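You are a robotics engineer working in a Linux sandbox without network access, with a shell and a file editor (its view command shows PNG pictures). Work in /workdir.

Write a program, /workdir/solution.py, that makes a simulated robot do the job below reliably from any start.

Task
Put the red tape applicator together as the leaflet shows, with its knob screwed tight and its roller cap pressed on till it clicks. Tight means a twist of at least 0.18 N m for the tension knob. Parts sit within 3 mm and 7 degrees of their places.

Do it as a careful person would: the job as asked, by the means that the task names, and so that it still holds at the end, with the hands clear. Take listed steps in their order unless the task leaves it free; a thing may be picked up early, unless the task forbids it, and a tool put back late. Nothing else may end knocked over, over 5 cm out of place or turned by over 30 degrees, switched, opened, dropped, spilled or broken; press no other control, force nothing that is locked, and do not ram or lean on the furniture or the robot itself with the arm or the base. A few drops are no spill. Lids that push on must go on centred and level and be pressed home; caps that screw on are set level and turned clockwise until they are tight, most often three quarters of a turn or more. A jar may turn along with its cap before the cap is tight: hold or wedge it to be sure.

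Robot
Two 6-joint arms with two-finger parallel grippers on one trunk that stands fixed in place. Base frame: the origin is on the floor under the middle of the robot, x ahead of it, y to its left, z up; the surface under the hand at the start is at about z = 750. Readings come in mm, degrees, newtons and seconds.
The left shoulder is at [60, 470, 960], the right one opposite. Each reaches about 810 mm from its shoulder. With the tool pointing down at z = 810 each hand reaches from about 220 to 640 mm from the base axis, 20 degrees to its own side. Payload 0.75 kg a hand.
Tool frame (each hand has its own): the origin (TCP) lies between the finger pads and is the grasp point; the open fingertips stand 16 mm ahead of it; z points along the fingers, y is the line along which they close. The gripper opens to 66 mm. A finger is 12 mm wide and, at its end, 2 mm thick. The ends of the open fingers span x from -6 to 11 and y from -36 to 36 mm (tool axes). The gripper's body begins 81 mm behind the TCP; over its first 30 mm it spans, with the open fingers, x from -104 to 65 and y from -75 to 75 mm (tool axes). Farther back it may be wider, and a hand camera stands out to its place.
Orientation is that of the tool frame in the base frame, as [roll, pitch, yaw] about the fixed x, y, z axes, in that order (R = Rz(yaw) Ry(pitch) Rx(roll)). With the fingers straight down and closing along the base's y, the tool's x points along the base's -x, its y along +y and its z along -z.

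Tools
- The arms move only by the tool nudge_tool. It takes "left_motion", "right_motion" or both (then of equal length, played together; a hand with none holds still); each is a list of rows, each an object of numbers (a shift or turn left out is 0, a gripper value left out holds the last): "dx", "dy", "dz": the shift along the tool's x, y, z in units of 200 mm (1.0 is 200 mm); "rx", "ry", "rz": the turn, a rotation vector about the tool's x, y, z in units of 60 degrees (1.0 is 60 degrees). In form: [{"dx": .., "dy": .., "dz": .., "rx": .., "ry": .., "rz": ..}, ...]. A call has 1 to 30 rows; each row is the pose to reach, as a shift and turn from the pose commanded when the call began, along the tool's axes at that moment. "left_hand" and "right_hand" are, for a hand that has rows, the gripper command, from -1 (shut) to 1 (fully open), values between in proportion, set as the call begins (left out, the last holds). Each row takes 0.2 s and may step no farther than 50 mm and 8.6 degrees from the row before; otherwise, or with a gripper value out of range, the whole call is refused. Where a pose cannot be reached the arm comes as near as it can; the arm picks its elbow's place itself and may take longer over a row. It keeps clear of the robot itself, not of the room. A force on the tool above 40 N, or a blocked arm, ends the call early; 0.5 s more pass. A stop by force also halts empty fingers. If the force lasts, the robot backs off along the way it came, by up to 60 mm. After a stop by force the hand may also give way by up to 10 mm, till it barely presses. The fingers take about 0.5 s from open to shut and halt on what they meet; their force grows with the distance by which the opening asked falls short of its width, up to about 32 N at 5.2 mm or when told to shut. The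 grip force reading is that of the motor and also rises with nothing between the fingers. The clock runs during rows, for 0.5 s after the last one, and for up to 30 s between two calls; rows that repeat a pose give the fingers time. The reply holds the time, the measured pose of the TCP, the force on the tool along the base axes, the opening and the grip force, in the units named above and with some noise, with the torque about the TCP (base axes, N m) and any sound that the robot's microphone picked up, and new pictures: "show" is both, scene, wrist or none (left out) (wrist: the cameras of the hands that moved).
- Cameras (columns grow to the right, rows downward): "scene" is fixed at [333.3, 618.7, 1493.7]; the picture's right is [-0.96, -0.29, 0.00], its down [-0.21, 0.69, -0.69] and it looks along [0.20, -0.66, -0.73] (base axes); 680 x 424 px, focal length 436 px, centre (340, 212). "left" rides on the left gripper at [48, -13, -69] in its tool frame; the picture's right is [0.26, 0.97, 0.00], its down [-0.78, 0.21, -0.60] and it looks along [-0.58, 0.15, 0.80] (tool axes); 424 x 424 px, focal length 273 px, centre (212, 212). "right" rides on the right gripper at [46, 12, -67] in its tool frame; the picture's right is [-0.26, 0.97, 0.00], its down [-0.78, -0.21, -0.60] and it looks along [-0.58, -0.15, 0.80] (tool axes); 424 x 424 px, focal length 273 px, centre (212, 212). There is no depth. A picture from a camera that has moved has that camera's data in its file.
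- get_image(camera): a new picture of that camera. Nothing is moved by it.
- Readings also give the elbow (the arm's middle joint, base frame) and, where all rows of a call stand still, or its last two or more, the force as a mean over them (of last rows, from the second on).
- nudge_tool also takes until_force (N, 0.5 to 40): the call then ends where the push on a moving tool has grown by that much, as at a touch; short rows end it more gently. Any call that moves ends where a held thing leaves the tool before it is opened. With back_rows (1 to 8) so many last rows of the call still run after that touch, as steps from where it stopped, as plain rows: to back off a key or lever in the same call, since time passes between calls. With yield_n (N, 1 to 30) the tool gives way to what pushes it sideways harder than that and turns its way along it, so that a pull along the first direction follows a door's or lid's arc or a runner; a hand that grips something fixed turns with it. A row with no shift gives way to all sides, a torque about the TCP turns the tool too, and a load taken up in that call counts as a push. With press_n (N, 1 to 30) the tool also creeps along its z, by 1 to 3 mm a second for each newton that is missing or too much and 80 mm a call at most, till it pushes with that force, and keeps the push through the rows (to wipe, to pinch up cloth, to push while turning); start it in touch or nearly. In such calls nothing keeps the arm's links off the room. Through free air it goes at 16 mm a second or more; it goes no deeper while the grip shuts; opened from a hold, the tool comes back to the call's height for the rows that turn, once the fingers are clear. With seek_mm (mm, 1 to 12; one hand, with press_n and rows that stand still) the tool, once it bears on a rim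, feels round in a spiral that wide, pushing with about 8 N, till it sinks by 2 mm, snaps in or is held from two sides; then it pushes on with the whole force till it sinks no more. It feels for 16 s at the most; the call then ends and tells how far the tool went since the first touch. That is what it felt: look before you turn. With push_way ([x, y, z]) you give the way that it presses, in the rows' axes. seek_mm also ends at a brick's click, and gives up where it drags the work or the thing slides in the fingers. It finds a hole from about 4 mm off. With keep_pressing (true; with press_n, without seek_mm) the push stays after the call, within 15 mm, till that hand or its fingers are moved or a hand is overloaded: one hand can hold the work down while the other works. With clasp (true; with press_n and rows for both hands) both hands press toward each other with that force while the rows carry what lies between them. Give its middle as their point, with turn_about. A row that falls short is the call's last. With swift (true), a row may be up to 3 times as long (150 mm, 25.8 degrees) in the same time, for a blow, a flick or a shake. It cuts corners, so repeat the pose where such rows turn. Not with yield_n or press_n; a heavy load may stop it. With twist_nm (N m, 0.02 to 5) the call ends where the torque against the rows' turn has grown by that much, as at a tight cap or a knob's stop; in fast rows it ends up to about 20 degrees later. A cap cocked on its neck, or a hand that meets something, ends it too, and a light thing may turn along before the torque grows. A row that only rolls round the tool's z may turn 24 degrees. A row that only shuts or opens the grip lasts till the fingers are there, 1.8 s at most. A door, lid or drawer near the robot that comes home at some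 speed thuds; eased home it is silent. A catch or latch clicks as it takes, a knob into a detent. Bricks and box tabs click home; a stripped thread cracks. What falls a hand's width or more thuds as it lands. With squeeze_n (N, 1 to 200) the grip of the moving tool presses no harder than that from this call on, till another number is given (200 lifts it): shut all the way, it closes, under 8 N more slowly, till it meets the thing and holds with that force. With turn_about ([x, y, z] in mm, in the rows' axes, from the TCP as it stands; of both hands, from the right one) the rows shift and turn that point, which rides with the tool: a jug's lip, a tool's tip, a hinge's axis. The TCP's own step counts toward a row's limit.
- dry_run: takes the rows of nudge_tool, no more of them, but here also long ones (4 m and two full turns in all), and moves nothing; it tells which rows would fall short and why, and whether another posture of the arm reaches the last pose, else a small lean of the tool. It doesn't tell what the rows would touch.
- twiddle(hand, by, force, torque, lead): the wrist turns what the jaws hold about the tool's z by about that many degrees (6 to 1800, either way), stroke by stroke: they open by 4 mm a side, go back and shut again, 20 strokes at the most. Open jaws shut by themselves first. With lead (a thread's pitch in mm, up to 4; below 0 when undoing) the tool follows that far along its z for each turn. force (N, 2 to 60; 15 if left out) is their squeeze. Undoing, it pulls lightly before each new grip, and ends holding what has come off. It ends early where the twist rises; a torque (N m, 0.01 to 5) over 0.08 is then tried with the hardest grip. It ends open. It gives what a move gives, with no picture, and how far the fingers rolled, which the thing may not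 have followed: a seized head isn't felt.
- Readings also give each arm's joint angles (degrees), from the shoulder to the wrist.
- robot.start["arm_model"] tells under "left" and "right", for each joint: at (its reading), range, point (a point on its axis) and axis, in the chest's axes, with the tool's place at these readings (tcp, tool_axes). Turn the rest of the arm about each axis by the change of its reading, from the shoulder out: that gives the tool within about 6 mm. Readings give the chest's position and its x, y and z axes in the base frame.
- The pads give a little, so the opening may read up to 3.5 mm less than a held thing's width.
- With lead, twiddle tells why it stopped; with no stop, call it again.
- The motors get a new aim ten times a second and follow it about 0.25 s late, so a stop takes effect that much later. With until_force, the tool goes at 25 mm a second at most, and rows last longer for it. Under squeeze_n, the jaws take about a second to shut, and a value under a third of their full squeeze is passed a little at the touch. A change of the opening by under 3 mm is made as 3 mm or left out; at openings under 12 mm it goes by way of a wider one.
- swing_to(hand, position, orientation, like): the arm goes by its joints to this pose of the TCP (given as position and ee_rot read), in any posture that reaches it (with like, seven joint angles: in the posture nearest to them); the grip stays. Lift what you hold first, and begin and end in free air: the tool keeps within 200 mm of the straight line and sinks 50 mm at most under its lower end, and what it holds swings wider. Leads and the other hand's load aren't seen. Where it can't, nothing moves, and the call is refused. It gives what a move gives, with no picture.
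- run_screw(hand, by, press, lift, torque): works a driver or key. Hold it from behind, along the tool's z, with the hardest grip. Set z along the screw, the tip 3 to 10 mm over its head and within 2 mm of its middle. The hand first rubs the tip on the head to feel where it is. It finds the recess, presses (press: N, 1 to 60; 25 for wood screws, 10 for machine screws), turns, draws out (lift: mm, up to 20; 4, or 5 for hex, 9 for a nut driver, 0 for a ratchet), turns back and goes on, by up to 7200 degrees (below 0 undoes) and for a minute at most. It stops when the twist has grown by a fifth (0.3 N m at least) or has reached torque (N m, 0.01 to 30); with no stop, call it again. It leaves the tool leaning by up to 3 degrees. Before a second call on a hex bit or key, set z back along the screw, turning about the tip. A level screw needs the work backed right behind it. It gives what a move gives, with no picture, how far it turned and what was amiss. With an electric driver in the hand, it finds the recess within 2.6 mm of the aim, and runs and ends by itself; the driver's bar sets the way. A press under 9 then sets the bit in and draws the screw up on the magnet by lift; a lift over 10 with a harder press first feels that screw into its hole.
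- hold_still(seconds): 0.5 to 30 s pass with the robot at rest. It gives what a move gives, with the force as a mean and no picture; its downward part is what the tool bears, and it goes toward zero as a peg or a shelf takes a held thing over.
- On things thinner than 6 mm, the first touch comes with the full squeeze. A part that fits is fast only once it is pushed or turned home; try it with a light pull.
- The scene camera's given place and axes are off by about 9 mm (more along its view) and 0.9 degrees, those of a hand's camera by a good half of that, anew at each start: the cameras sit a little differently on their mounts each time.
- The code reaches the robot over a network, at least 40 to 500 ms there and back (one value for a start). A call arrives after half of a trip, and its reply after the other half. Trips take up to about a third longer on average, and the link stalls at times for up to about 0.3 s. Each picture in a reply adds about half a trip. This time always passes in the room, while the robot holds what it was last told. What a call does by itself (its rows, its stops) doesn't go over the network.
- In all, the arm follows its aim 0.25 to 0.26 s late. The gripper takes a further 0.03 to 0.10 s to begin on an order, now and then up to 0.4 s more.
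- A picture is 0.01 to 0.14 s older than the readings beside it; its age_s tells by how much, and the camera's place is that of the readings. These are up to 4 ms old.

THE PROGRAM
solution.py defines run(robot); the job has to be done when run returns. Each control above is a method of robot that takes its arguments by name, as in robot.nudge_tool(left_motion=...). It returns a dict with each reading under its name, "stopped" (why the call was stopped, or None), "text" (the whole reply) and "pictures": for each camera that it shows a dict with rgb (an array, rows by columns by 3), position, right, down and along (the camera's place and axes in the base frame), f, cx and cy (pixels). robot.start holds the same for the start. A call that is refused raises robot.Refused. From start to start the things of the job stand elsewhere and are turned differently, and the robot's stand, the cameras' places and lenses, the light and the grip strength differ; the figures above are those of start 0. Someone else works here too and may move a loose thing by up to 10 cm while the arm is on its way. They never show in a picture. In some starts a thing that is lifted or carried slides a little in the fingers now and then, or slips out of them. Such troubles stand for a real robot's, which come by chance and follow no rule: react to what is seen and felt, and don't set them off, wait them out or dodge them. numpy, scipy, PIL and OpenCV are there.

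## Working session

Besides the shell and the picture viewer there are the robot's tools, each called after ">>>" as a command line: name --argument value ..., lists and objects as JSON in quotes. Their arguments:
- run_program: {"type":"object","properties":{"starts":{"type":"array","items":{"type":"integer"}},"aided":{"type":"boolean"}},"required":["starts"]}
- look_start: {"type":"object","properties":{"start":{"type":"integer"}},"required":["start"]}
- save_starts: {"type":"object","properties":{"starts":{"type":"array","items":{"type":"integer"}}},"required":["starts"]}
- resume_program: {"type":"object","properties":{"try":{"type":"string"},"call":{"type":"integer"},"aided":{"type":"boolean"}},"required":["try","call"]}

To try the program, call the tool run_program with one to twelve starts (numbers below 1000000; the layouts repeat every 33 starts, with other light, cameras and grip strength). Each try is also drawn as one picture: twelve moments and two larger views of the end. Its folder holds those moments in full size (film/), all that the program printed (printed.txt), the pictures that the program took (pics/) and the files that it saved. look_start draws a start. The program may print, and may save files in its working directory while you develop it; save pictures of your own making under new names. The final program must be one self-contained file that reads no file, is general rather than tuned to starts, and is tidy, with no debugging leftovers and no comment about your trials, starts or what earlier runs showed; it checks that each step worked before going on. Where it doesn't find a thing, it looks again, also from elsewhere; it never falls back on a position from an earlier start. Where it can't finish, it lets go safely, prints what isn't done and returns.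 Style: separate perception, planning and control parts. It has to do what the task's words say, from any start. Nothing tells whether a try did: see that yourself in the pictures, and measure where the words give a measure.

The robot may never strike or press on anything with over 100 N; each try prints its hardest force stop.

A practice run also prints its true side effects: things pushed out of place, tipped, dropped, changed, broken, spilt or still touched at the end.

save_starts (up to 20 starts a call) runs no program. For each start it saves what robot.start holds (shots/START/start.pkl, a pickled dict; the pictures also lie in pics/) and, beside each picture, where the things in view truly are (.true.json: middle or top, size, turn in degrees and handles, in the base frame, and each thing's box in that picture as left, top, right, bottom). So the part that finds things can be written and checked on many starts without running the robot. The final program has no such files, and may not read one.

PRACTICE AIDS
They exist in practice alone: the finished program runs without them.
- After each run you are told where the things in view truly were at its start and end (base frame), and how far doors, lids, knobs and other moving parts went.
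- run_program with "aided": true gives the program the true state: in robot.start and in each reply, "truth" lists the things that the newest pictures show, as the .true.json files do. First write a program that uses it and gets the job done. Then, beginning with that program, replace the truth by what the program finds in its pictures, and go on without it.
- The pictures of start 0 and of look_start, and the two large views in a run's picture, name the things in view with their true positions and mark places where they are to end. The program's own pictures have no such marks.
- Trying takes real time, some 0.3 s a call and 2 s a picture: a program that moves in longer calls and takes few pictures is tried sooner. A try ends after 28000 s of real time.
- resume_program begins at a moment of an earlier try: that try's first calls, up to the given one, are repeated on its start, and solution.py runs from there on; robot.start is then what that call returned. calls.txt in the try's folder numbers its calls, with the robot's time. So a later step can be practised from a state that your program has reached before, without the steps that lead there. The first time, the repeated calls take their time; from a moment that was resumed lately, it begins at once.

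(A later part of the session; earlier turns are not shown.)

```bash
cd /workdir && wc -l src/*.py && cat src/a_geometry.py src/b_things.py
```

```text
  152 src/a_geometry.py
  161 src/b_things.py
  129 src/c_arm.py
  496 src/d_perception.py
  310 src/e_planning.py
  160 src/f_control.py
  565 src/g_job.py
 1973 total
"""Puts the hand tape applicator together as its leaflet shows.

Lengths are in mm, angles in radians unless a name says otherwise, poses are 4 x 4 matrices in the base frame.
The parts of this file: geometry, models of the things and the robot, perception, planning, control, the job.
"""
from collections import namedtuple
from contextlib import suppress
from copy import copy
from itertools import product

import cv2
import numpy as np
from scipy.spatial.transform import Rotation

DEG = np.pi / 180
BOARD_Z = 758.0
BOARD_SIZE = (330.0, 800.0)
SIDES = {'left': 1, 'right': -1}


class Trouble(Exception):
    """A step did not work out."""


# ---------------------------------------------------------------- geometry

def rot(vector):
    return cv2.Rodrigues(np.array(vector, float))[0]


def pose(position=(0, 0, 0), turn=(0, 0, 0)):
    out = np.eye(4)
    out[:3, :3], out[:3, 3] = rot(turn), position
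    return out


def flat(x, y, yaw=0.0, z=BOARD_Z):
    return pose((x, y, z), (0, 0, yaw))


def up(height):
    return pose((0, 0, height))


def twist(six):
    return pose(six[:3], six[3:])


def untwist(matrix):
    return np.r_[matrix[:3, 3], Rotation.from_matrix(matrix[:3, :3]).as_rotvec()]


def inv(matrix):
    out = np.eye(4)
    out[:3, :3] = matrix[:3, :3].T
    out[:3, 3] = -out[:3, :3] @ matrix[:3, 3]
    return out


def apply(matrix, points):
    return np.asarray(points, float) @ matrix[:3, :3].T + matrix[:3, 3]


def adjoint(matrix):
    """Carries twists out of the frame that the matrix places."""
    turn = matrix[:3, :3]
    return np.block([[turn, np.cross(matrix[:3, 3], turn.T).T], [np.zeros((3, 3)), turn]])


def yaw_of(matrix):
    return np.arctan2(matrix[1, 0], matrix[0, 0])


def lean_of(matrix):
    return np.arccos(min(1.0, abs(matrix[2, 2])))


def level(matrix, z=None):
    """The pose set upright, at its own height or this one."""
    return flat(*matrix[:2, 3], yaw_of(matrix), matrix[2, 3] if z is None else z)


def level_about(matrix, point):
    """The pose set upright by a turn about this point of it."""
    return pose(apply(matrix, point) - apply(level(matrix), point)) @ level(matrix)


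def wrap(angle, period=2 * np.pi):
    return (angle + period / 2) % period - period / 2


def norm(vectors):
    return np.linalg.norm(vectors, axis=-1)


def spread(mm, degrees):
    """Standard deviations of a pose; each argument is one number or one per axis."""
    return np.r_[np.broadcast_to(mm, 3), np.broadcast_to(degrees, 3) * DEG]


def pointing(position, heading, tilt=0.0, roll=0.0):
    """Tool pose with the fingers down, tilted toward the heading, which is also the way its camera looks."""
    return pose(position, (0, 0, heading)) @ pose(turn=(roll, 0, 0)) @ pose(turn=(0, np.pi - tilt, 0))


def between(start, end, share):
    step = untwist(inv(start) @ end)
    return start @ twist(step * share)


def polygon(radius, sides=10, centre=(0, 0)):
    angles = np.arange(sides) * 2 * np.pi / sides
    return radius * np.c_[np.cos(angles), np.sin(angles)] + centre


def rectangle(x0, x1, y0, y1):
    return np.array([(x0, y0), (x1, y0), (x1, y1), (x0, y1)], float)


def at_height(outline, z):
    return np.c_[outline, np.full(len(outline), float(z))]


def loop(points):
    return [(points[i - 1], points[i]) for i in range(len(points))]


class Prism:
    """An upright solid over a convex, counter-clockwise outline."""

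    def __init__(self, outline, bottom, top):
        self.outline, self.bottom, self.top = outline, bottom, top
        self.corners = np.r_[at_height(outline, bottom), at_height(outline, top)]
        along = np.roll(outline, -1, 0) - outline
        outward = np.c_[along[:, 1], -along[:, 0]] / norm(along)[:, None]
        self.normals = np.r_[at_height(outward, 0), [(0, 0, 1), (0, 0, -1)]]
        self.offsets = np.r_[(outward * outline).sum(1), top, -bottom]

    def edges(self):
        low, high = np.split(self.corners, 2)
        return loop(low) + loop(high) + list(zip(low, high))

    def hides(self, eye, points, shrink=0.15):
        room = self.offsets - shrink - self.normals @ eye
        rate = (points - eye) @ self.normals.T
        rate[np.abs(rate) < 1e-9] = 1e-9
        when = room / rate
        return np.where(rate < 0, when, 0).max(1) < np.where(rate > 0, when, 1).min(1).clip(max=1)

    def distance(self, points):
        """A lower bound that is exact in front of each face; negative inside."""
        return (points @ self.normals.T - self.offsets).max(-1)


# ---------------------------------------------------------------- models of the things

class Shape:
    """A thing with its origin under its middle.

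    solids: the prisms that have its colour; others: further ones; edges: the lines that show on it;
    rounds: (centre, radius, bottom, top) of round walls, whose outlines depend on the view;
    period: the turn after which it looks the same, 0 if round.
    """

    def __init__(self, solids, edges, rounds=(), period=0, others=()):
        self.solids, self.bodies, self.edges = solids, solids + list(others), np.array(edges, float)
        self.rounds, self.period = rounds, period * DEG
        self.corners = np.vstack([solid.corners for solid in self.bodies])
        self.height, self.radius = self.corners[:, 2].max(), norm(self.corners[:, :2]).max()
        grid = at_height(np.mgrid[-96:97:12, -96:97:12].reshape(2, -1).T, 1.5)
        self.underside = np.r_[grid[self.distance(grid) < 0] * (1, 1, 0), self.corners[self.corners[:, 2] < 5]]

    def distance(self, points):
        return np.min([solid.distance(points) for solid in self.bodies], 0)

    def edges_from(self, eye):
        sides = []
        for centre, radius, bottom, top in self.rounds:
            x, y = eye[:2] - centre
            for way in (-1, 1):
                angle = np.arctan2(y, x) + way * np.arccos(min(1, radius / np.hypot(x, y)))
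                point = centre + radius * np.array([np.cos(angle), np.sin(angle)])
                sides.append(((*point, bottom), (*point, top)))
        return np.r_[self.edges, np.reshape(sides, (-1, 2, 3))]


def circle(radius, z, centre=(0, 0)):
    return loop(at_height(polygon(radius, 40 if radius > 20 else 24 if radius > 6 else 12, centre), z))


def round_shape(radius, height, bore):
    edges = circle(radius, 0) + circle(radius, height) + circle(bore, height)
    return Shape([Prism(polygon(radius, 24), 0, height)], edges, [(np.zeros(2), radius, 0, height)])


def box_shape(length, width, height):
    solid = Prism(rectangle(-length / 2, length / 2, -width / 2, width / 2), 0, height)
    return Shape([solid], solid.edges(), period=180)


def bar_shape():
    """The edges across its ends count several times, as they alone show how it sits in the fingers."""
    face = [(8.3, 0), (9.8, 4), (9.8, 56), (8.3, 60), (-8.3, 60), (-9.8, 56), (-9.8, 4), (-8.3, 0)]
    near, far = (np.array([(x, y, z) for x, z in face]) for y in (-1.45, 1.45))
    across = [(near[k], far[k]) for k in (0, 1, 3, 4, 6, 7)]
    solids = [Prism(rectangle(-x, x, -1.45, 1.45), z, 60 - z) for x, z in face[:2]]
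    return Shape(solids, loop(near) + loop(far) + 4 * across, period=360)


def knob_shape():
    body = Prism(polygon(16, 12), 4.1, 16)
    return Shape([body, Prism(polygon(10, 12), 0, 4.1)], body.edges() + circle(4.25, 16), period=30)


def tape_shape():
    outer, inner = polygon(50.55, 64), polygon(38.3, 64)
    solids = [Prism(np.r_[outer[np.arange(k - 5, k + 1)], inner[[k, k - 5]]], 0, 48) for k in range(0, 64, 4)]
    edges = circle(50.55, 0) + circle(50.55, 48) + circle(40.7, 48) + circle(37.9, 48)
    return Shape(solids, edges, [(np.zeros(2), 50.55, 0, 48)])


def cap_shape():
    solids = [Prism(polygon(7.5, 24), 0, 11.9), Prism(polygon(5.3, 24), 0, 14)]
    return Shape(solids, circle(7.5, 0) + circle(7.5, 11.9), [(np.zeros(2), 7.5, 0, 11.9)])


def hub_shape():
    solids = [Prism(polygon(43, 40), 0, 3), Prism(polygon(11, 24), 0, 53)]
    solids += [Prism(outline, 0, top) for half, top in ((37.1, 34), (33, 42.3))
               for outline in (rectangle(-half, half, -1.4, 1.4), rectangle(-1.4, 1.4, -half, half))]
    edges = circle(43, 3) + circle(43, 0) + circle(11, 53) + circle(4.5, 53)
    for quarter, y in product(range(4), (-1.4, 1.4)):
        fin = [(11, y, 42.3), (33, y, 42.3), (37.1, y, 34), (37.1, y, 3)]
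        edges += loop(apply(flat(0, 0, quarter * 90 * DEG, 0), fin))[1:]
    return Shape(solids, edges, period=90)


SPINDLE, SPINDLE_TOP = np.array([-25.13, -11.37]), 83.0
PIN, PIN_TOP = np.array([58.03, 10.6]), 65.8
SOCKET, SOCKET_TOP = np.array([71.0, 41.7]), 19.7
NOTCH, NOTCH_FLOOR = np.array([-21.12, 50.0]), 55.67
PLATE_TOP = 2.85


def frame_shape():
    plate = np.array([(85, 51.25), (-85, 51.25), (-79.09, 0.74), (-57.02, -41.3), (-25.17, -51.25), (4.84, -39.28),
                      (72.65, 0.54), (85.3, 34.65)])
    socket = Prism(rectangle(57.15, 84.75, 36.28, 47.06), PLATE_TOP, SOCKET_TOP)
    wall = [(-80.8, PLATE_TOP), (-80.8, 61.67), (-57.53, 61.67), (-57.53, NOTCH_FLOOR), (15.29, NOTCH_FLOOR),
            (15.29, 61.67), (42.47, 61.67), (42.47, PLATE_TOP)]
    inner, outer = (np.array([(x, y, z) for x, z in wall]) for y in (48.74, 51.25))
    edges = (loop(at_height(plate, PLATE_TOP)) + loop(at_height(plate, 0)) + socket.edges()[4:]
             + loop(at_height(rectangle(60.5, 81.5, 39.78, 43.67), SOCKET_TOP))
             + loop(inner)[1:] + loop(outer)[1:] + list(zip(inner, outer))[1:-1]
             + circle(3.15, SPINDLE_TOP, SPINDLE) + circle(2.12, PIN_TOP, PIN))
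    solids = [Prism(plate, 0, PLATE_TOP), socket] + [
        Prism(rectangle(x0, x1, 48.74, 51.25), 0, top)
        for x0, x1, top in ((-80.8, 42.47, NOTCH_FLOOR), (-80.8, -57.53, 61.67), (15.29, 42.47, 61.67))]
    rods = [(SPINDLE, 3.83, 20, SPINDLE_TOP - 2), (PIN, 2.87, 20, PIN_TOP - 2)]
    others = [Prism(polygon(radius - 0.1, 12, centre), 0, top + 1) for centre, radius, _, top in rods]
    return Shape(solids, edges, rods, 360, others)


SHAPES = {
    'frame': frame_shape(),
    'ring': round_shape(16, 8, 4.5),
    'hub': hub_shape(),
    'tape': tape_shape(),
    'collar': round_shape(13.05, 8, 4.45),
    'knob': knob_shape(),
    'roller': round_shape(11, 54, 3.5),
    'cap': cap_shape(),
    'holder': box_shape(69.8, 49.8, 20),
    'bar': bar_shape(),
    'grip': box_shape(69.5, 12.4, 41.4),
}


# In the leaflet's order: where on the frame each part goes, the height of its seat, and the height of what guides it.
SEATS = {
    'ring': (SPINDLE, PLATE_TOP, SPINDLE_TOP),
    'hub': (SPINDLE, PLATE_TOP + 8, SPINDLE_TOP),
    'tape': (SPINDLE, PLATE_TOP + 11, PLATE_TOP + 50.3),
    'collar': (SPINDLE, PLATE_TOP + 61, SPINDLE_TOP),
    'knob': (SPINDLE, PLATE_TOP + 69, SPINDLE_TOP),
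    'roller': (PIN, PLATE_TOP, PIN_TOP),
    'cap': (PIN, PLATE_TOP + 54.5, PIN_TOP),
    'bar': (SOCKET, PLATE_TOP, SOCKET_TOP),
    'grip': (NOTCH, 22.3, NOTCH_FLOOR),
}


class Scene:
    """Where the things are: loose ones in the base frame, mounted ones in the frame's axes.

    brace: the pose of the hand that holds the frame down, while it does.
    """

    def __init__(self):
        self.board, self.loose, self.mounted, self.brace = None, {}, {}, None

    def places(self, **supposed):
        loose = {**self.loose, **supposed}
        on_frame = self.mounted.items() if 'frame' in loose else ()
        return {**loose, **{name: loose['frame'] @ seat for name, seat in on_frame}}

    def others(self, *names, **supposed):
        return [(name, place) for name, place in self.places(**supposed).items() if name not in (*names, *supposed)]

    def within_board(self, points):
        """How far inside the board's border these points lie."""
        local = (points[..., :2] - self.board[:2, 3]) @ self.board[:2, :2]
        return (np.array(BOARD_SIZE) / 2 - np.abs(local)).min(-1)
```

```bash
cd /workdir && cat src/c_arm.py
```

```text
# ---------------------------------------------------------------- model of the robot

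MOUNTS = {'left': pose((47.9, -12.6, -69.7), np.array([-31.18, -24.0, 72.42]) * DEG),
          'right': pose((47.9, 12.6, -69.5), np.array([-25.69, -33.39, 100.8]) * DEG)}
FULL_OPENING = 66.0
TIP = np.array([4.0, 0.0, 16.0])


def finger_front(depth):
    return 8.86 + 0.204 * depth


def finger_corners(opening, depth):
    """Corners of the cross-section of the finger on the tool's +y side, this far behind its end."""
    inner, outer = opening / 2 + 0.1 * depth, opening / 2 + 2.12 + 0.429 * depth
    return np.array([(x, y, TIP[2] - depth) for x in (finger_front(depth), -0.89 - 0.361 * depth)
                     for y in (inner - 0.045, outer)])


def finger_points(opening):
    corners = np.array([finger_corners(opening, depth) for depth in (0, 3, 6, 10, 14, 19, 25, 32, 40, 50, 60, 70)])
    points = np.concatenate([corners, (corners[:, :2] + corners[:, 2:]) / 2], 1).reshape(-1, 3)
    return np.r_[points, points * (1, -1, 1)]


BODY_POINTS = np.r_[np.mgrid[-104:65:13j, -75:75:11j, -81:-81:1j].reshape(3, -1).T,
                    np.mgrid[-104:90:5j, -75:75:4j, -160:-120:2j].reshape(3, -1).T,
                    np.mgrid[36:64:3j, -36:36:6j, -57:-57:1j].reshape(3, -1).T]
# A closer outline: the fingers' rail, the boxes before and behind it, and the wrist.
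HAND_OUTLINE = np.vstack([np.mgrid[x0:x1:5j, -y:y:9j, z0:z1:3j].reshape(3, -1).T for x0, x1, y, z0, z1 in (
    (-28, 28, 75, -111, -81), (-104, -28, 25, -132, -81), (28, 65, 30, -100, -57), (-36, 36, 36, -220, -111))])


def hand_points(opening, held):
    """Points on the outside of the hand and of what it holds."""
    load = [apply(held[1], SHAPES[held[0]].underside)] if held else []
    return np.vstack([finger_points(opening)[::3], BODY_POINTS, *load])


class Arm:
    """Kinematics of one arm: as its motors read, and as it truly stands once calibrated."""
    JOINTS = [0, 1, 3, 4, 5, 6]
    HAND_LENGTH = 200.0
    # Expected errors of the joints' zeros, the shoulder's place and the tool's place.
    ERROR_SPREAD = np.r_[np.array([1, 0.7, 0.7, 2.5, 1.5, 2.5]) * DEG, spread(3, 0.4), spread(0.8, 0.3)]

    def __init__(self, start, side):
        model, chest = start['arm_model'][side], np.array(start['chest position'])
        self.side = side
        self.rest = np.radians(model['at'])[self.JOINTS]
        self.limits = np.radians(model['range'])[self.JOINTS]
        self.points = np.array(model['point'])[self.JOINTS] + chest
        self.axes = np.array(model['axis'])[self.JOINTS]
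        self.axes /= norm(self.axes)[:, None]
        self.tool = pose(model['tcp'] + chest, Rotation.from_matrix(np.transpose(model['tool_axes'])).as_rotvec())
        self.shoulder = self.points[1]
        self.errors = np.zeros(18)
        self.mount, self.board_tone = MOUNTS[side], None

    def chain(self, joints):
        """The tool's pose as read, and each joint's twist in the base frame."""
        place, axes, points = np.eye(4), [], []
        for axis, point, angle in zip(self.axes, self.points, joints - self.rest):
            axes.append(place[:3, :3] @ axis)
            points.append(apply(place, point))
            step = pose(turn=axis * angle)
            step[:3, 3] = point - step[:3, :3] @ point
            place = place @ step
        return place @ self.tool, np.c_[np.cross(points, axes), axes].T

    def jacobian(self, joints):
        """Shift and turn of the tool along the base axes for each joint."""
        place, twists = self.chain(joints)
        return adjoint(pose(-place[:3, 3])) @ twists

    def unchain(self, goal, joints):
        """Joints near the given ones that read as this pose, or None."""
        weight = spread(1, 200 / DEG)
        for _ in range(30):
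            place, twists = self.chain(joints)
            miss = untwist(goal @ inv(place))
            miss[:3] = goal[:3, 3] - place[:3, 3]
            if norm(miss * weight) < 0.01:
                return joints
            rate = weight[:, None] * (adjoint(pose(-place[:3, 3])) @ twists)
            step = np.linalg.solve(rate.T @ rate + 4 * np.eye(6), rate.T @ (miss * weight))
            joints = joints + step / max(1, np.abs(step).max() / 0.4)
        return None

    def read(self, reply):
        """The joints, taken from the tool's pose, which is read more finely than they are."""
        joints = np.radians(reply[self.side + '_joint angles'])[self.JOINTS]
        turn = Rotation.from_euler('xyz', reply[self.side + '_ee_rot'], degrees=True).as_rotvec()
        finer = self.unchain(pose(reply[self.side + '_position'], turn), joints)
        return joints if finer is None else finer

    def base_error(self):
        return pose(self.shoulder) @ twist(self.errors[6:12]) @ pose(-self.shoulder)

    def place(self, joints):
        return self.base_error() @ self.chain(joints + self.errors[:6])[0] @ twist(self.errors[12:])

    def error_twists(self, joints):
        """How each of the calibrated errors moves the hand."""
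        place, twists = self.chain(joints + self.errors[:6])
        return np.c_[twists, adjoint(pose(self.shoulder)), adjoint(place)]

    def stretch(self, goal):
        """Distance from the shoulder to the wrist."""
        return norm(goal[..., :3, 3] - self.HAND_LENGTH * goal[..., :3, 2] - self.shoulder)

    def solve(self, goal, near=None):
        """Joints that truly bring the tool to the goal, or None."""
        seed = near
        if near is None:
            x, y, _ = goal[:3, 3] - self.HAND_LENGTH * goal[:3, 2] - self.shoulder
            seed = np.array([-np.arctan2(y, x) * np.sign(-self.axes[0, 2]), 25 * DEG, 85 * DEG, 0, 70 * DEG, 0])
            seed[5] = untwist(inv(self.chain(seed)[0]) @ goal)[5] * np.sign(self.axes[5] @ self.tool[:3, 2])
        joints = self.unchain(inv(self.base_error()) @ goal @ inv(twist(self.errors[12:])), seed + self.errors[:6])
        if joints is None:
            return None
        joints = joints - self.errors[:6]
        if near is None:
            joints[5] = wrap(joints[5])
        margin = (np.array([8, 3, 8, 8, 8, 8]) if near is None else 1) * DEG
        inside = (joints > self.limits[:, 0] + margin) & (joints < self.limits[:, 1] - margin)
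        return joints if inside.all() else None
```

```bash
cd /workdir && cat src/d_perception.py
```

```text
# ---------------------------------------------------------------- perception

def sample(image, pixels):
    where = (pixels - 0.5).astype(np.float32)
    return cv2.remap(image, where[..., 0], where[..., 1], cv2.INTER_LINEAR, borderMode=cv2.BORDER_REPLICATE)


def find_edges(image, pixels, normals, reach, polarity=None):
    """Offset along each normal to the best step in the image, and that step's size."""
    offsets = np.arange(-reach - 1.5, reach + 1.51, 0.5)
    lines = pixels[:, None] + offsets[:, None] * normals[:, None]
    profile = sum(sample(image, lines + k * (normals[:, None, ::-1] * (-1, 1))) for k in (-1, 0, 1)) / 3
    steps, offsets = profile[:, 3:] - profile[:, :-3], (offsets[3:] + offsets[:-3]) / 2
    steps = norm(steps) if polarity is None else steps * polarity[:, None]
    before, here, after = steps[:, :-2], steps[:, 1:-1], steps[:, 2:]
    score = np.where((here >= before) & (here > after), here * np.exp(-0.5 * (offsets[1:-1] / reach) ** 2), 0)
    best = np.arange(len(pixels)), score.argmax(1)
    bend = np.minimum(before[best] - 2 * here[best] + after[best], -1e-9)
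    fine = np.clip(0.5 * (before[best] - after[best]) / bend, -1, 1) * 0.5
    return offsets[1:-1][best[1]] + fine, np.where(score[best] > 0, here[best], 0)


class Picture:
    """A hand camera's picture; the camera's place follows the arm's calibration."""

    def __init__(self, arm, reply, held=None):
        data = reply['pictures'][arm.side]
        self.arm, self.joints, self.opening = arm, arm.read(reply), reply[arm.side + '_gripper_width']
        self.raw, self.focal, self.centre = data['rgb'], data['f'], np.array([data['cx'], data['cy']])
        self.size, self.held = np.array(self.raw.shape[1::-1]), held

    def foreseen(self, **state):
        """This camera's geometry with the hand in another state."""
        other = copy(self)
        vars(other).update(state)
        return other

    def smooth(self, blur=0.5):
        return cv2.GaussianBlur(self.raw.astype(np.float32), (0, 0), blur)

    def tool(self):
        return self.arm.place(self.joints)

    def camera(self):
        return self.tool() @ self.arm.mount

    def project(self, points):
        """Pixels of points given in the camera's axes."""
        return points[..., :2] / np.maximum(points[..., 2:], 1) * self.focal + self.centre

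    def rays(self, pixels):
        return np.c_[(pixels - self.centre) / self.focal, np.ones(len(pixels))]

    def on_plane(self, pixel, z):
        camera = self.camera()
        ray = camera[:3, :3] @ self.rays(np.array([pixel]))[0]
        return camera[:3, 3] + ray * (z - camera[2, 3]) / min(ray[2], -0.05)

    def silhouette(self, clouds, grow=0):
        """Mask of the convex hulls of these point sets, given in the camera's axes."""
        mask = np.zeros(self.raw.shape[:2], np.uint8)
        for cloud in clouds:
            hull = cv2.convexHull(((self.project(cloud) - 0.5).clip(-3000, 3000) * 8).round().astype(np.int32))
            cv2.fillConvexPoly(mask, hull, 1, shift=3)
        return cv2.dilate(mask, np.ones((2 * grow + 1,) * 2, np.uint8)) > 0

    def covered(self, but=None):
        """Where the hand itself, or what it holds, is in the way."""
        finger = np.r_[finger_corners(self.opening, 0), finger_corners(self.opening, 50),
                       finger_corners(self.opening, 78)[2:]]
        block = np.array(list(product((0, 28), self.opening / 2 + np.array([5, 45]), (-56, -46))))
        clouds = [part * (1, way, 1) for part in (finger, block) for way in (1, -1)]
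        if self.held and self.held[0] != but:
            clouds += [apply(self.held[1], solid.corners) for solid in SHAPES[self.held[0]].bodies]
        return self.silhouette([apply(inv(self.arm.mount), cloud) for cloud in clouds], 4)

    def before_fingers(self, points):
        x, _, z = apply(self.arm.mount, points).T
        return x > finger_front((TIP[2] - z).clip(0, 15))

    def shows(self, pixels, covered):
        inside = ((pixels > 4) & (pixels < self.size - 4)).all(-1)
        column, row = np.moveaxis(np.where(inside[..., None], pixels, 0).astype(int), -1, 0)
        return inside & ~covered[row, column]

    def edge_rates(self, points, normals):
        """How far edge points move along their normals for a twist in the camera's axes."""
        rate = np.c_[normals, -(normals * points[:, :2]).sum(1) / points[:, 2]] * self.focal / points[:, 2:]
        return np.c_[rate, np.cross(points, rate)]


def fit_mount(picture):
    """Finds how the camera sits on the hand from the outlines of the open fingers."""
    lines = []
    for way in (1, -1):
        near, far = (finger_corners(picture.opening, depth) * (1, way, 1) for depth in (0, 1))
        for start, step, lengths, outward in ((near[1], far[1] - near[1], np.linspace(2, 26, 25), -way),
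                                              (near[2], far[2] - near[2], np.linspace(2, 45, 30), way),
                                              (near[0], near[2] - near[0], np.linspace(0.15, 0.85, 12), way)):
            lines += [(start + step * length, start + step * (length + 0.01 * outward)) for length in lengths]

    def outline(mount):
        points = apply(inv(mount), lines)
        pixels = picture.project(points)
        along = pixels[:, 1] - pixels[:, 0]
        return points[:, 0], pixels[:, 0], along[:, ::-1] * (-1, 1) / norm(along)[:, None]

    nominal = MOUNTS[picture.arm.side]
    points, _, normals = outline(nominal)
    shifts = np.array(list(product(range(-10, 11), range(-10, 11), range(-16, 17, 2))), float)
    pixels, light = picture.project(points - shifts[:, None]), np.log(picture.smooth(1.5).max(2) + 12)
    contrast = (sample(light, pixels + 4 * normals) - sample(light, pixels - 4 * normals)).clip(-0.3, 0.5)
    error = np.r_[shifts[contrast.sum(1).argmax()], 0, 0, 0]
    grey, prior = picture.smooth(0.6).mean(2), np.diag(spread((3, 3, 6), 0.3) ** -2)
    for reach in (6, 4, 4, 3, 3, 2, 2, 2, 2):
        points, pixels, normals = outline(nominal @ twist(error))
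        image, least = (np.log(grey + 12), 0.15) if reach > 3 else (grey, 6)
        offset, step = find_edges(image, pixels, normals, reach, np.ones(len(pixels)))
        weight = 3 * (step > least) * (pixels < picture.size - 3).all(1) / (1 + (4 * offset / reach) ** 2)
        rate = -picture.edge_rates(points, normals)
        error += np.linalg.solve(rate.T * weight @ rate + prior, rate.T @ (weight * offset) - prior @ error)
    return nominal @ twist(error), np.mean((step > least) & (np.abs(offset) < 0.6))


def tones(picture):
    """Logarithms of red over green, blue over green and green."""
    red, green, blue = np.log(picture.smooth(0.8) + 8).transpose(2, 0, 1)
    return np.dstack([red - green, blue - green, green])


def over(value, level, width=0.06):
    return np.clip((value - level) / width + 0.5, 0, 1)


def likeness(picture, name):
    """For each pixel, from 0 to 1, how much its colour is that of the named thing."""
    if name == 'frame':
        red, green, blue = picture.smooth(0.8).transpose(2, 0, 1)
        return over(np.minimum(red - green, red - 2 * green + blue) / (red + 15), 0.12, 0.2)
    red, blue, light = (tones(picture) - picture.arm.board_tone).transpose(2, 0, 1)
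    grey = over(blue - red, 0.14, 0.14) * over(0.48, blue) * over(red, -0.3) * over(0.1, red)
    if name == 'ring':
        return over(-0.3, red, 0.4) * over(0.3, blue, 0.2)
    if name == 'cap':
        return over(blue, 0.42, 0.3) * over(-0.15, red)
    if name == 'hub':
        return grey * over(light, -1.15, 0.3)
    if name in ('knob', 'roller'):
        return np.maximum(grey * over(-0.35, light, 0.2), over(-1.3, light, 0.3) * over(0.2, red))
    if name == 'tape':
        return np.maximum(over(red - blue, 0.25, 0.2) * over(blue, -0.65, 0.2) * over(0.35, red), grey)
    if name == 'holder':
        return over(red + 0.35 * blue, 0.035, 0.04) * over(0.3, red) * over(0.3, np.abs(blue)) * over(0, light, 0.2)
    yellow = over(-0.33 if name == 'collar' else -0.42, blue, 0.35)
    return np.maximum(yellow, over(light, 0.5, 0.2)) if name == 'collar' else yellow


def belief(mm, degrees, axes=np.eye(4)):
    """Inverse covariance of a thing's pose, from its spreads along and about axes that are placed on the thing."""
    carry = adjoint(inv(axes))
    return carry.T * spread(mm, degrees) ** -2.0 @ carry


class Sight:
    """How a thing at a given pose shows in a picture, where the hand and other things may hide it."""

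    def __init__(self, picture, scene, name, place):
        self.picture, self.scene, self.name, self.shape, self.place = picture, scene, name, SHAPES[name], place
        self.camera, self.covered = picture.camera(), picture.covered(but=name)

    def visible_edges(self):
        """Edge points in the camera's axes, their pixels and normals, and on which side an outline has the thing."""
        seen = inv(self.camera) @ self.place
        eye, project = inv(seen)[:3, 3], self.picture.project
        edges = self.shape.edges_from(eye)
        ends = project(apply(seen, edges))
        counts = np.clip(norm(ends[:, 1] - ends[:, 0]) / 3, 1, 100).round().astype(int)
        index = np.repeat(np.arange(len(edges)), counts)
        share = (np.arange(len(index)) - (np.cumsum(counts) - counts)[index] + 0.5) / counts[index]
        own = edges[index, 0] + share[:, None] * (edges[index, 1] - edges[index, 0])
        points = apply(seen, own)
        keep = self.picture.shows(project(points), self.covered) & (points[:, 2] > 20)
        if self.picture.held and self.picture.held[0] == self.name:
            keep |= self.picture.shows(project(points), self.covered & False) & self.picture.before_fingers(points)
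        for solid in self.shape.bodies:
            keep &= ~solid.hides(eye, own)
        for name, place in self.scene.others(**{self.name: self.place}):
            change = inv(place) @ self.place
            for solid in SHAPES[name].bodies:
                keep &= ~solid.hides(apply(change, eye), apply(change, own), -1.0)
        points, along = points[keep], (ends[:, 1] - ends[:, 0])[index[keep]]
        pixels, normals = project(points), along[:, ::-1] * (-1, 1) / (norm(along)[:, None] + 1e-9)
        beside = [apply(inv(seen), self.picture.rays(pixels + way * 0.7 * normals) * 2000) for way in (1, -1)]
        hits = [np.any([solid.hides(eye, far, 0) for solid in self.shape.solids], 0) for far in beside]
        return points, pixels, normals, hits[0] * 1.0 - hits[1]

    def rates(self, points, normals):
        return self.picture.edge_rates(points, normals) @ adjoint(inv(self.camera) @ self.place)

    def doubt(self, point):
        """How uncertain a fit would leave this point of the thing."""
        points, _, normals, polarity = self.visible_edges()
        rate, carry = self.rates(points, normals), adjoint(pose(-np.asarray(point)))[:3]
        information = rate.T * np.where(polarity != 0, 0.5, 0.2) @ rate
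        return np.sqrt(np.trace(carry @ np.linalg.inv(information + belief(3, 1.5)) @ carry.T))


class Fit(Sight):
    """A thing's pose in a picture, found by laying its model's edges on those that show.

    place: the pose; information: its inverse covariance in the thing's axes, from the picture alone;
    count: its edge points in view; agreement: the share of them that lie on an edge of the picture;
    support: that share of its outline.
    """

    def __init__(self, picture, scene, name, guess, prior, coarse=(8, 6, 4, 3), by_colour=True):
        super().__init__(picture, scene, name, guess)
        self.guess, self.count, self.support, self.agreement, self.information = guess, 0, 0.0, 0.0, np.zeros((6, 6))
        self.colour, self.likeness = picture.smooth(), likeness(picture, name) if by_colour and name != 'bar' else None
        for reach in tuple(coarse) + (2.5, 2, 1.5, 1.5, 1.2):
            points, pixels, normals, polarity = self.visible_edges()
            if len(points) < 8:
                return
            offset, found = self.measure(pixels, normals, polarity, reach)
            rate = self.rates(points, normals)
            weight = found / (1 + ((2 if reach > 2.5 else 4) * offset / reach) ** 2) / (0.4 * reach) ** 2
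            self.information = rate.T * weight @ rate
            pull = rate.T @ (weight * offset) + prior @ untwist(inv(self.place) @ guess)
            self.place = self.place @ twist(np.linalg.solve(self.information + prior, pull))
        close = found & (np.abs(offset) < 0.7)
        self.count, self.agreement = len(close), close.mean()
        self.support = (close[polarity != 0].sum() + self.agreement) / (np.count_nonzero(polarity) + 1)

    def quality(self):
        return self.support + self.agreement

    def holds(self, count, share):
        return self.count >= count and min(self.support, self.agreement) >= share

    def measure(self, pixels, normals, polarity, reach):
        if reach > 2.5 and self.likeness is not None:
            offset, step = find_edges(self.likeness, pixels, normals, reach, polarity)
            return offset, step > 0.1
        offset, step = find_edges(self.colour, pixels, normals, reach)
        return offset, step > 5


def best_fit(picture, scene, name, guess, prior):
    """The better of the fits from this guess with and without a search by colour."""
    fits = [Fit(picture, scene, name, guess, prior)]
    if not fits[0].holds(0, 0.85):
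        fits += [Fit(picture, scene, name, guess, prior, coarse, False) for coarse in ((), (5, 4, 3))]
    return max(fits, key=Fit.quality)


def fit_seated(picture, scene, name, seat):
    """The fit of a part in its seat, where the bar leans to either side and the knob may be turned."""
    turns = {'bar': [(0, 0, 0), (4, 0, 0), (-4, 0, 0)], 'knob': [(0, 0, 0), (0, 0, 10), (0, 0, -10)]}.get(name, [(0, 0, 0)])
    return max((best_fit(picture, scene, name, seat @ pose(turn=np.radians(turn)), belief((2, 2, 1.5), (3, 3, 8)))
                for turn in turns), key=Fit.quality)


def fit_held(picture, pad, known):
    """The fit of the held thing; it has slid down or swung round between the pads only if that shows clearly."""
    name, held = picture.held
    axes, firm = inv(held) @ pose(pad), 0.3 if name == 'bar' else 1
    loose = belief((1.5, 0.3 * firm, 1.5), (0.7 * firm, 2, firm), axes)

    def guess(slide, swing):
        return picture.tool() @ pose(pad + (0, 0, slide), (0, swing * DEG, 0)) @ pose(-pad) @ held

    def pixels(fit):
        return picture.project(apply(inv(fit.camera) @ fit.place, fit.shape.corners))

    if known:
        best = Fit(picture, Scene(), name, guess(0, 0), belief(0.15, (0.4, 0.2, 0.4), axes), (), False)
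    else:
        best = best_fit(picture, Scene(), name, guess(0, 0), loose)
    for good, options in ((1.55, product((0, 4, 8, -4), (0, 7, -7))), (1, product((0, 7, -7), range(-90, 91, 9)))):
        if best.quality() < good:
            other = max((Fit(picture, Scene(), name, guess(*option), loose, (5, 4, 3), False) for option in options),
                        key=lambda fit: fit.quality() * (fit.count > 20))
            if other.quality() > best.quality() + (0.35 if known else 0.1) and norm(pixels(other) - pixels(best)).max() > 3:
                best = other
    return best


def tape_offset(picture, spot, rise=0):
    """How far the mounted tape's top is seen from where it belongs, round a spindle at this spot."""
    tape = flat(*spot, 0, BOARD_Z + SEATS['tape'][1])
    fits = [best_fit(picture, Scene(), 'tape', up(z) @ tape, belief((5, 5, 1.5 + z / 2), 0.5 + z / 4)) for z in {0, rise}]
    return apply(max(fits, key=Fit.quality).place, (0, 0, 48)) - apply(tape, (0, 0, 48))


def fit_knob(picture, guess):
    """The fit of the knob on the spindle; it stands out poorly, so the tape round it is found first."""
    guess = pose(tape_offset(picture, guess[:2, 3])) @ guess
    prior = belief((1, 1, 2), (0.5, 0.5, 6))
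    return max((Fit(picture, Scene(), 'knob', guess @ flat(0, 0, yaw * DEG, 0), prior, (5, 4, 3), False)
                for yaw in (0, 10, -10)), key=Fit.quality)


GRID = 2.0
WORK_AREA = np.dstack(np.meshgrid(np.arange(130, 780, GRID), np.arange(-640, 640, GRID)))


def from_above(pictures, images, area, z):
    """Weighted sum of these images, laid on a level plane, and the sum of the weights."""
    total, weights = 0, 0
    for picture, image in zip(pictures, images):
        points = apply(inv(picture.camera()), np.dstack([area, np.full(area.shape[:2], z)]))
        pixels = picture.project(points)
        weight = np.float32(picture.shows(pixels, picture.covered()) * (300 / norm(points)) ** 2)
        total, weights = total + (sample(image, pixels).T * weight.T).T, weights + weight
    return total, weights


def board_tone(pictures):
    """The board's colour to this camera: the median over the middle of the work area."""
    total, weights = from_above(pictures, map(tones, pictures), WORK_AREA[150:-150, 70:-100], BOARD_Z)
    return np.median(total[weights > 0] / weights[weights > 0, None], 0).astype(np.float32)


def find_board(pictures):
    """Pose of the rectangle along whose border the colour steps most clearly from the board's to another."""
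    total, weights = from_above(pictures, [tones(p) - p.arm.board_tone for p in pictures], WORK_AREA, BOARD_Z)
    unlike = np.minimum(norm(total / (weights[..., None] + 1e-6) / (0.1, 0.1, 0.5)), 1.5)
    unlike = np.where(weights > 0, unlike, 0.5).astype(np.float32)
    area, found = np.dstack(np.mgrid[-230:231, -120:121][::-1]) * GRID, []
    for yaw in np.arange(-8, 8.1, 0.5) * DEG:
        outside = (np.abs(area @ rot((0, 0, yaw))[:2, :2]) - np.array(BOARD_SIZE) / 2).max(2)
        border = np.float32(np.clip(outside / GRID, -1, 1) * np.exp(-(outside / 8) ** 2))
        score = cv2.filter2D(unlike - 0.5, -1, border, borderType=cv2.BORDER_CONSTANT)
        found.append((score.max(), flat(*WORK_AREA.reshape(-1, 2)[score.argmax()], yaw)))
    return max(found, key=lambda entry: entry[0])[1]


def spots(pictures, name, allowed, count):
    """The likeliest places of a thing, at any turn: its colour fills its sections, and not the ring around them."""
    shape, likes, score = SHAPES[name], [likeness(picture, name) for picture in pictures], 0
    steps = int((shape.radius + 12) / GRID)
    radius = norm(np.dstack(np.mgrid[-steps:steps + 1, -steps:steps + 1])) * GRID
    rows, columns = (np.flatnonzero(allowed.any(axis)) for axis in (1, 0))
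    window = np.s_[max(rows[0] - steps, 0):rows[-1] + steps, max(columns[0] - steps, 0):columns[-1] + steps]
    area, radii = WORK_AREA[window], np.arange(0, shape.radius + 3, 1.0)
    heights = [1.5] if name == 'frame' else [1.5, 0.5 * shape.height, 0.8 * shape.height]
    for z in heights:
        share = [np.mean(shape.distance(at_height(polygon(r, 60), z)) < 0) for r in radii]
        total, weights = from_above(pictures, likes, area, BOARD_Z + z)
        reach = radii[np.flatnonzero(share)[-1]]
        for sign, kernel in ((1, np.interp(radius, radii, share)), (-0.8, (radius > reach + 2) & (radius < reach + 11))):
            filled, seen = (cv2.filter2D(image, -1, np.float32(kernel / kernel.sum())) for image in (total, weights))
            score = score + sign * filled / (seen + 0.15) / len(heights)
    score, found = np.where(allowed[window], score, 0), []
    while len(found) < count and score.max() > 0.12:
        found.append(area.reshape(-1, 2)[score.argmax()])
        score[norm(area - found[-1]) < shape.radius + 8] = 0
    return found


def matches(picture, scene, name, guesses, leeway):
    """Slides the thing's silhouette over its colour, from each guess; gives (score, pose) pairs, the best first."""
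    shape, back, clear = SHAPES[name], inv(picture.camera()), np.float32(~picture.covered())
    pad, found = 450, []
    like, clear = np.pad(likeness(picture, name) * clear, pad), np.pad(clear, pad)
    layers = [(solid.corners, 1.0) for solid in shape.solids]
    if name == 'frame':
        layers += [(apply(seat, SHAPES[part].corners), 0.0) for part, seat in scene.mounted.items()]
    for guess in guesses:
        seen = back @ guess
        middle = apply(seen, (0, 0, shape.height / 4))
        scale = picture.focal / max(middle[2], 50)
        reach, band = min(int(leeway * scale) + 1, 150), int((45 if name == 'frame' else max(0.2 * shape.radius, 4)) * scale) + 1
        layers.sort(key=lambda layer: (layer[0][:, 2].max() > 5, -norm(apply(seen, layer[0].mean(0)))))
        clouds = [picture.project(apply(seen, corners)) for corners, _ in layers]
        low, high = np.vstack(clouds).min(0).astype(int) - band - 1, np.vstack(clouds).max(0).astype(int) + band + 2
        (x0, y0), (x1, y1) = low - reach + pad, high + reach + pad
        if min(x0, y0) < 0 or max(x1, y1) > len(like):
            continue
        inside, whole = np.zeros((2, *(high - low)[::-1]), np.float32)
        for cloud, (_, value) in zip(clouds, layers):
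            hull = cv2.convexHull(((cloud - 0.5 - low) * 8).astype(np.int32))
            cv2.fillConvexPoly(inside, hull, value, shift=3)
            cv2.fillConvexPoly(whole, hull, 1.0, shift=3)
        stamps = inside, cv2.dilate(whole, np.ones((2 * band + 1,) * 2)) - inside
        filled, shown = ([cv2.matchTemplate(image[y0:y1, x0:x1], stamp, cv2.TM_CCORR) for stamp in stamps]
                         for image in (like, clear))
        sizes = [0.85 * part + 0.15 * stamp.sum() + 1e-6 for part, stamp in zip(shown, stamps)]
        score = filled[0] / (sizes[0] + filled[1]) if name == 'frame' else filled[0] / sizes[0] - filled[1] / sizes[1]
        _, best, _, shift = cv2.minMaxLoc(score)
        spot = picture.on_plane(picture.project(middle) + shift - reach, BOARD_Z + shape.height / 4)
        found.append((best, flat(*spot[:2], yaw_of(guess))))
    return sorted(found, key=lambda entry: -entry[0])


def turned(name, spot, step):
    """The thing's poses on this spot, in steps of so many degrees."""
    return [flat(*spot, yaw) for yaw in np.arange(0, SHAPES[name].period or DEG, step * DEG)]


def locate(picture, scene, name, spot, rough=False):
    """The best fit of a thing that stands near this spot, or None; rough is for an arm not yet calibrated."""
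    shape, fits, guesses = SHAPES[name], [], turned(name, spot, 20)
    prior = belief(25, 7) if rough else belief((6, 6, 1.5), (0.4, 0.4, 8))
    coarse = (24, 18, 14, 12, 10, 8, 6, 5, 4, 3)[0 if rough else 3 if name == 'frame' else 7:]
    tries, apart = (9, 5 * DEG) if name == 'hub' else (4, min(25 * DEG, shape.period / 4))
    for leeway in (100, 40) if name == 'frame' else [max(0.7 * shape.radius, 8)]:
        guesses = [place for _, place in matches(picture, scene, name, guesses, leeway)[:8]]
    guesses = turned(name, guesses[0][:2, 3], 10) if guesses else []
    for score, place in matches(picture, scene, name, guesses, max(0.3 * shape.radius, 5)):
        fresh = all(abs(wrap(yaw_of(place) - yaw_of(fit.guess), shape.period)) > apart for fit in fits)
        if score > 0.25 and fresh and len(fits) < tries and all(fit.agreement < 0.9 for fit in fits):
            fits.append(Fit(picture, scene, name, place, prior, coarse))
            fits[-1].merit = score + fits[-1].support + 2 * fits[-1].agreement
    fits = [fit for fit in fits if (fit.holds(100, 0.68) if name == 'frame' else fit.count > 14 and fit.support > 0.55)]
    return max(fits, key=lambda fit: fit.merit, default=None)


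def find_frame(picture, scene, guess=None):
    """The frame's fit, at the guess or wherever else in this picture it is, or None."""
    if guess is not None:
        fit = Fit(picture, scene, 'frame', guess, belief(6, 2), (12, 8, 6, 4, 3))
        if fit.holds(80, 0.72):
            return fit
    allowed = np.ones(WORK_AREA.shape[:2], bool) if scene.board is None else scene.within_board(WORK_AREA) > -40
    for spot in spots([picture], 'frame', allowed, 3):
        fit = locate(picture, scene, 'frame', spot, rough=scene.board is None)
        if fit:
            return fit
    return None


def find_thing(pictures, scene, name):
    """The best fit of a thing in any of these pictures, or None."""
    allowed, fits = scene.within_board(WORK_AREA) > -25, []
    for other, place in scene.others(name, 'bar'):
        allowed &= norm(WORK_AREA - place[:2, 3]) > (30 if other in ('frame', 'grip') else SHAPES[other].radius)
    for spot in spots(pictures, name, allowed, 3):
        middle = np.array([*spot, BOARD_Z + SHAPES[name].height / 2])
        views = [p for p in pictures if p.shows(p.project(apply(inv(p.camera()), middle)), p.covered())]
        views.sort(key=lambda picture: norm(picture.camera()[:3, 3] - middle))
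        fits += [locate(picture, scene, name, spot) for picture in views[:3]]
    return max(filter(None, fits), key=lambda fit: fit.merit, default=None)


class Calibration:
    """Finds both arms' errors from sightings of the frame, which lies flat on the board."""
    NOISE = np.diag(spread(0.25, 0.08) ** 2)

    def __init__(self, arms):
        self.arms, self.sightings, self.stands = list(arms), [], []

    def add(self, fit, moved=False):
        """Takes a sighting in, as of the frame where it last stood or, if that fits far better, in a new place."""
        if not fit.holds(0, 0.7):
            return
        seen = inv(fit.camera) @ fit.place
        carry = adjoint(seen)
        scatter = carry @ np.linalg.inv(fit.information + 1e-6 * np.eye(6)) @ carry.T + self.NOISE
        sighting = (fit.picture.arm, fit.picture.joints, seen, np.linalg.cholesky(np.linalg.inv(scatter)).T)
        errors, stands, sightings, trials = [arm.errors for arm in self.arms], self.stands, self.sightings, []
        for anew in (False, True)[moved or not stands:]:
            self.restore(errors, stands + [level(fit.place, BOARD_Z)] * anew, sightings)
            self.sightings = sightings + [(*sighting, len(self.stands) - 1)]
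            trials.append((self.solve() + 25 * anew, [arm.errors for arm in self.arms], self.stands, self.sightings))
        self.restore(*min(trials, key=lambda trial: trial[0])[1:])
        self.solve()

    def restore(self, errors, stands, sightings):
        self.stands, self.sightings = stands, sightings
        for arm, error in zip(self.arms, errors):
            arm.errors = error

    def solve(self):
        size = 36 + 3 * len(self.stands)
        prior = np.r_[Arm.ERROR_SPREAD, Arm.ERROR_SPREAD, np.full(size - 36, 1e3)] ** -2
        for leniency in (1e4, 1e3, 200, 50, 25, 25, 25):
            state = np.r_[self.arms[0].errors, self.arms[1].errors, np.zeros(size - 36)]
            normal, pull, cost = np.diag(prior), -prior * state, prior @ state ** 2
            for arm, joints, seen, whiten, stand in self.sightings:
                back, first = inv(arm.place(joints) @ arm.mount), 18 * self.arms.index(arm)
                miss = whiten @ untwist(seen @ inv(back @ self.stands[stand]))
                twists = np.c_[-arm.error_twists(joints), adjoint(self.stands[stand])[:, (0, 1, 5)]]
                rate, index = whiten @ adjoint(back) @ twists, np.r_[first:first + 18, 36 + 3 * stand + np.arange(3)]
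                weight = 1 / (1 + miss @ miss / leniency)
                normal[np.ix_(index, index)] += weight * rate.T @ rate
                pull[index] += weight * rate.T @ miss
                cost -= leniency * np.log(weight)
            step = np.linalg.solve(normal, pull)
            for arm, change in zip(self.arms, (step[:18], step[18:36])):
                arm.errors = arm.errors + change
            self.stands = [place @ flat(*change, z=0) for place, change in zip(self.stands, step[36:].reshape(-1, 3))]
        self.covariance = np.linalg.inv(normal)
        return cost
```

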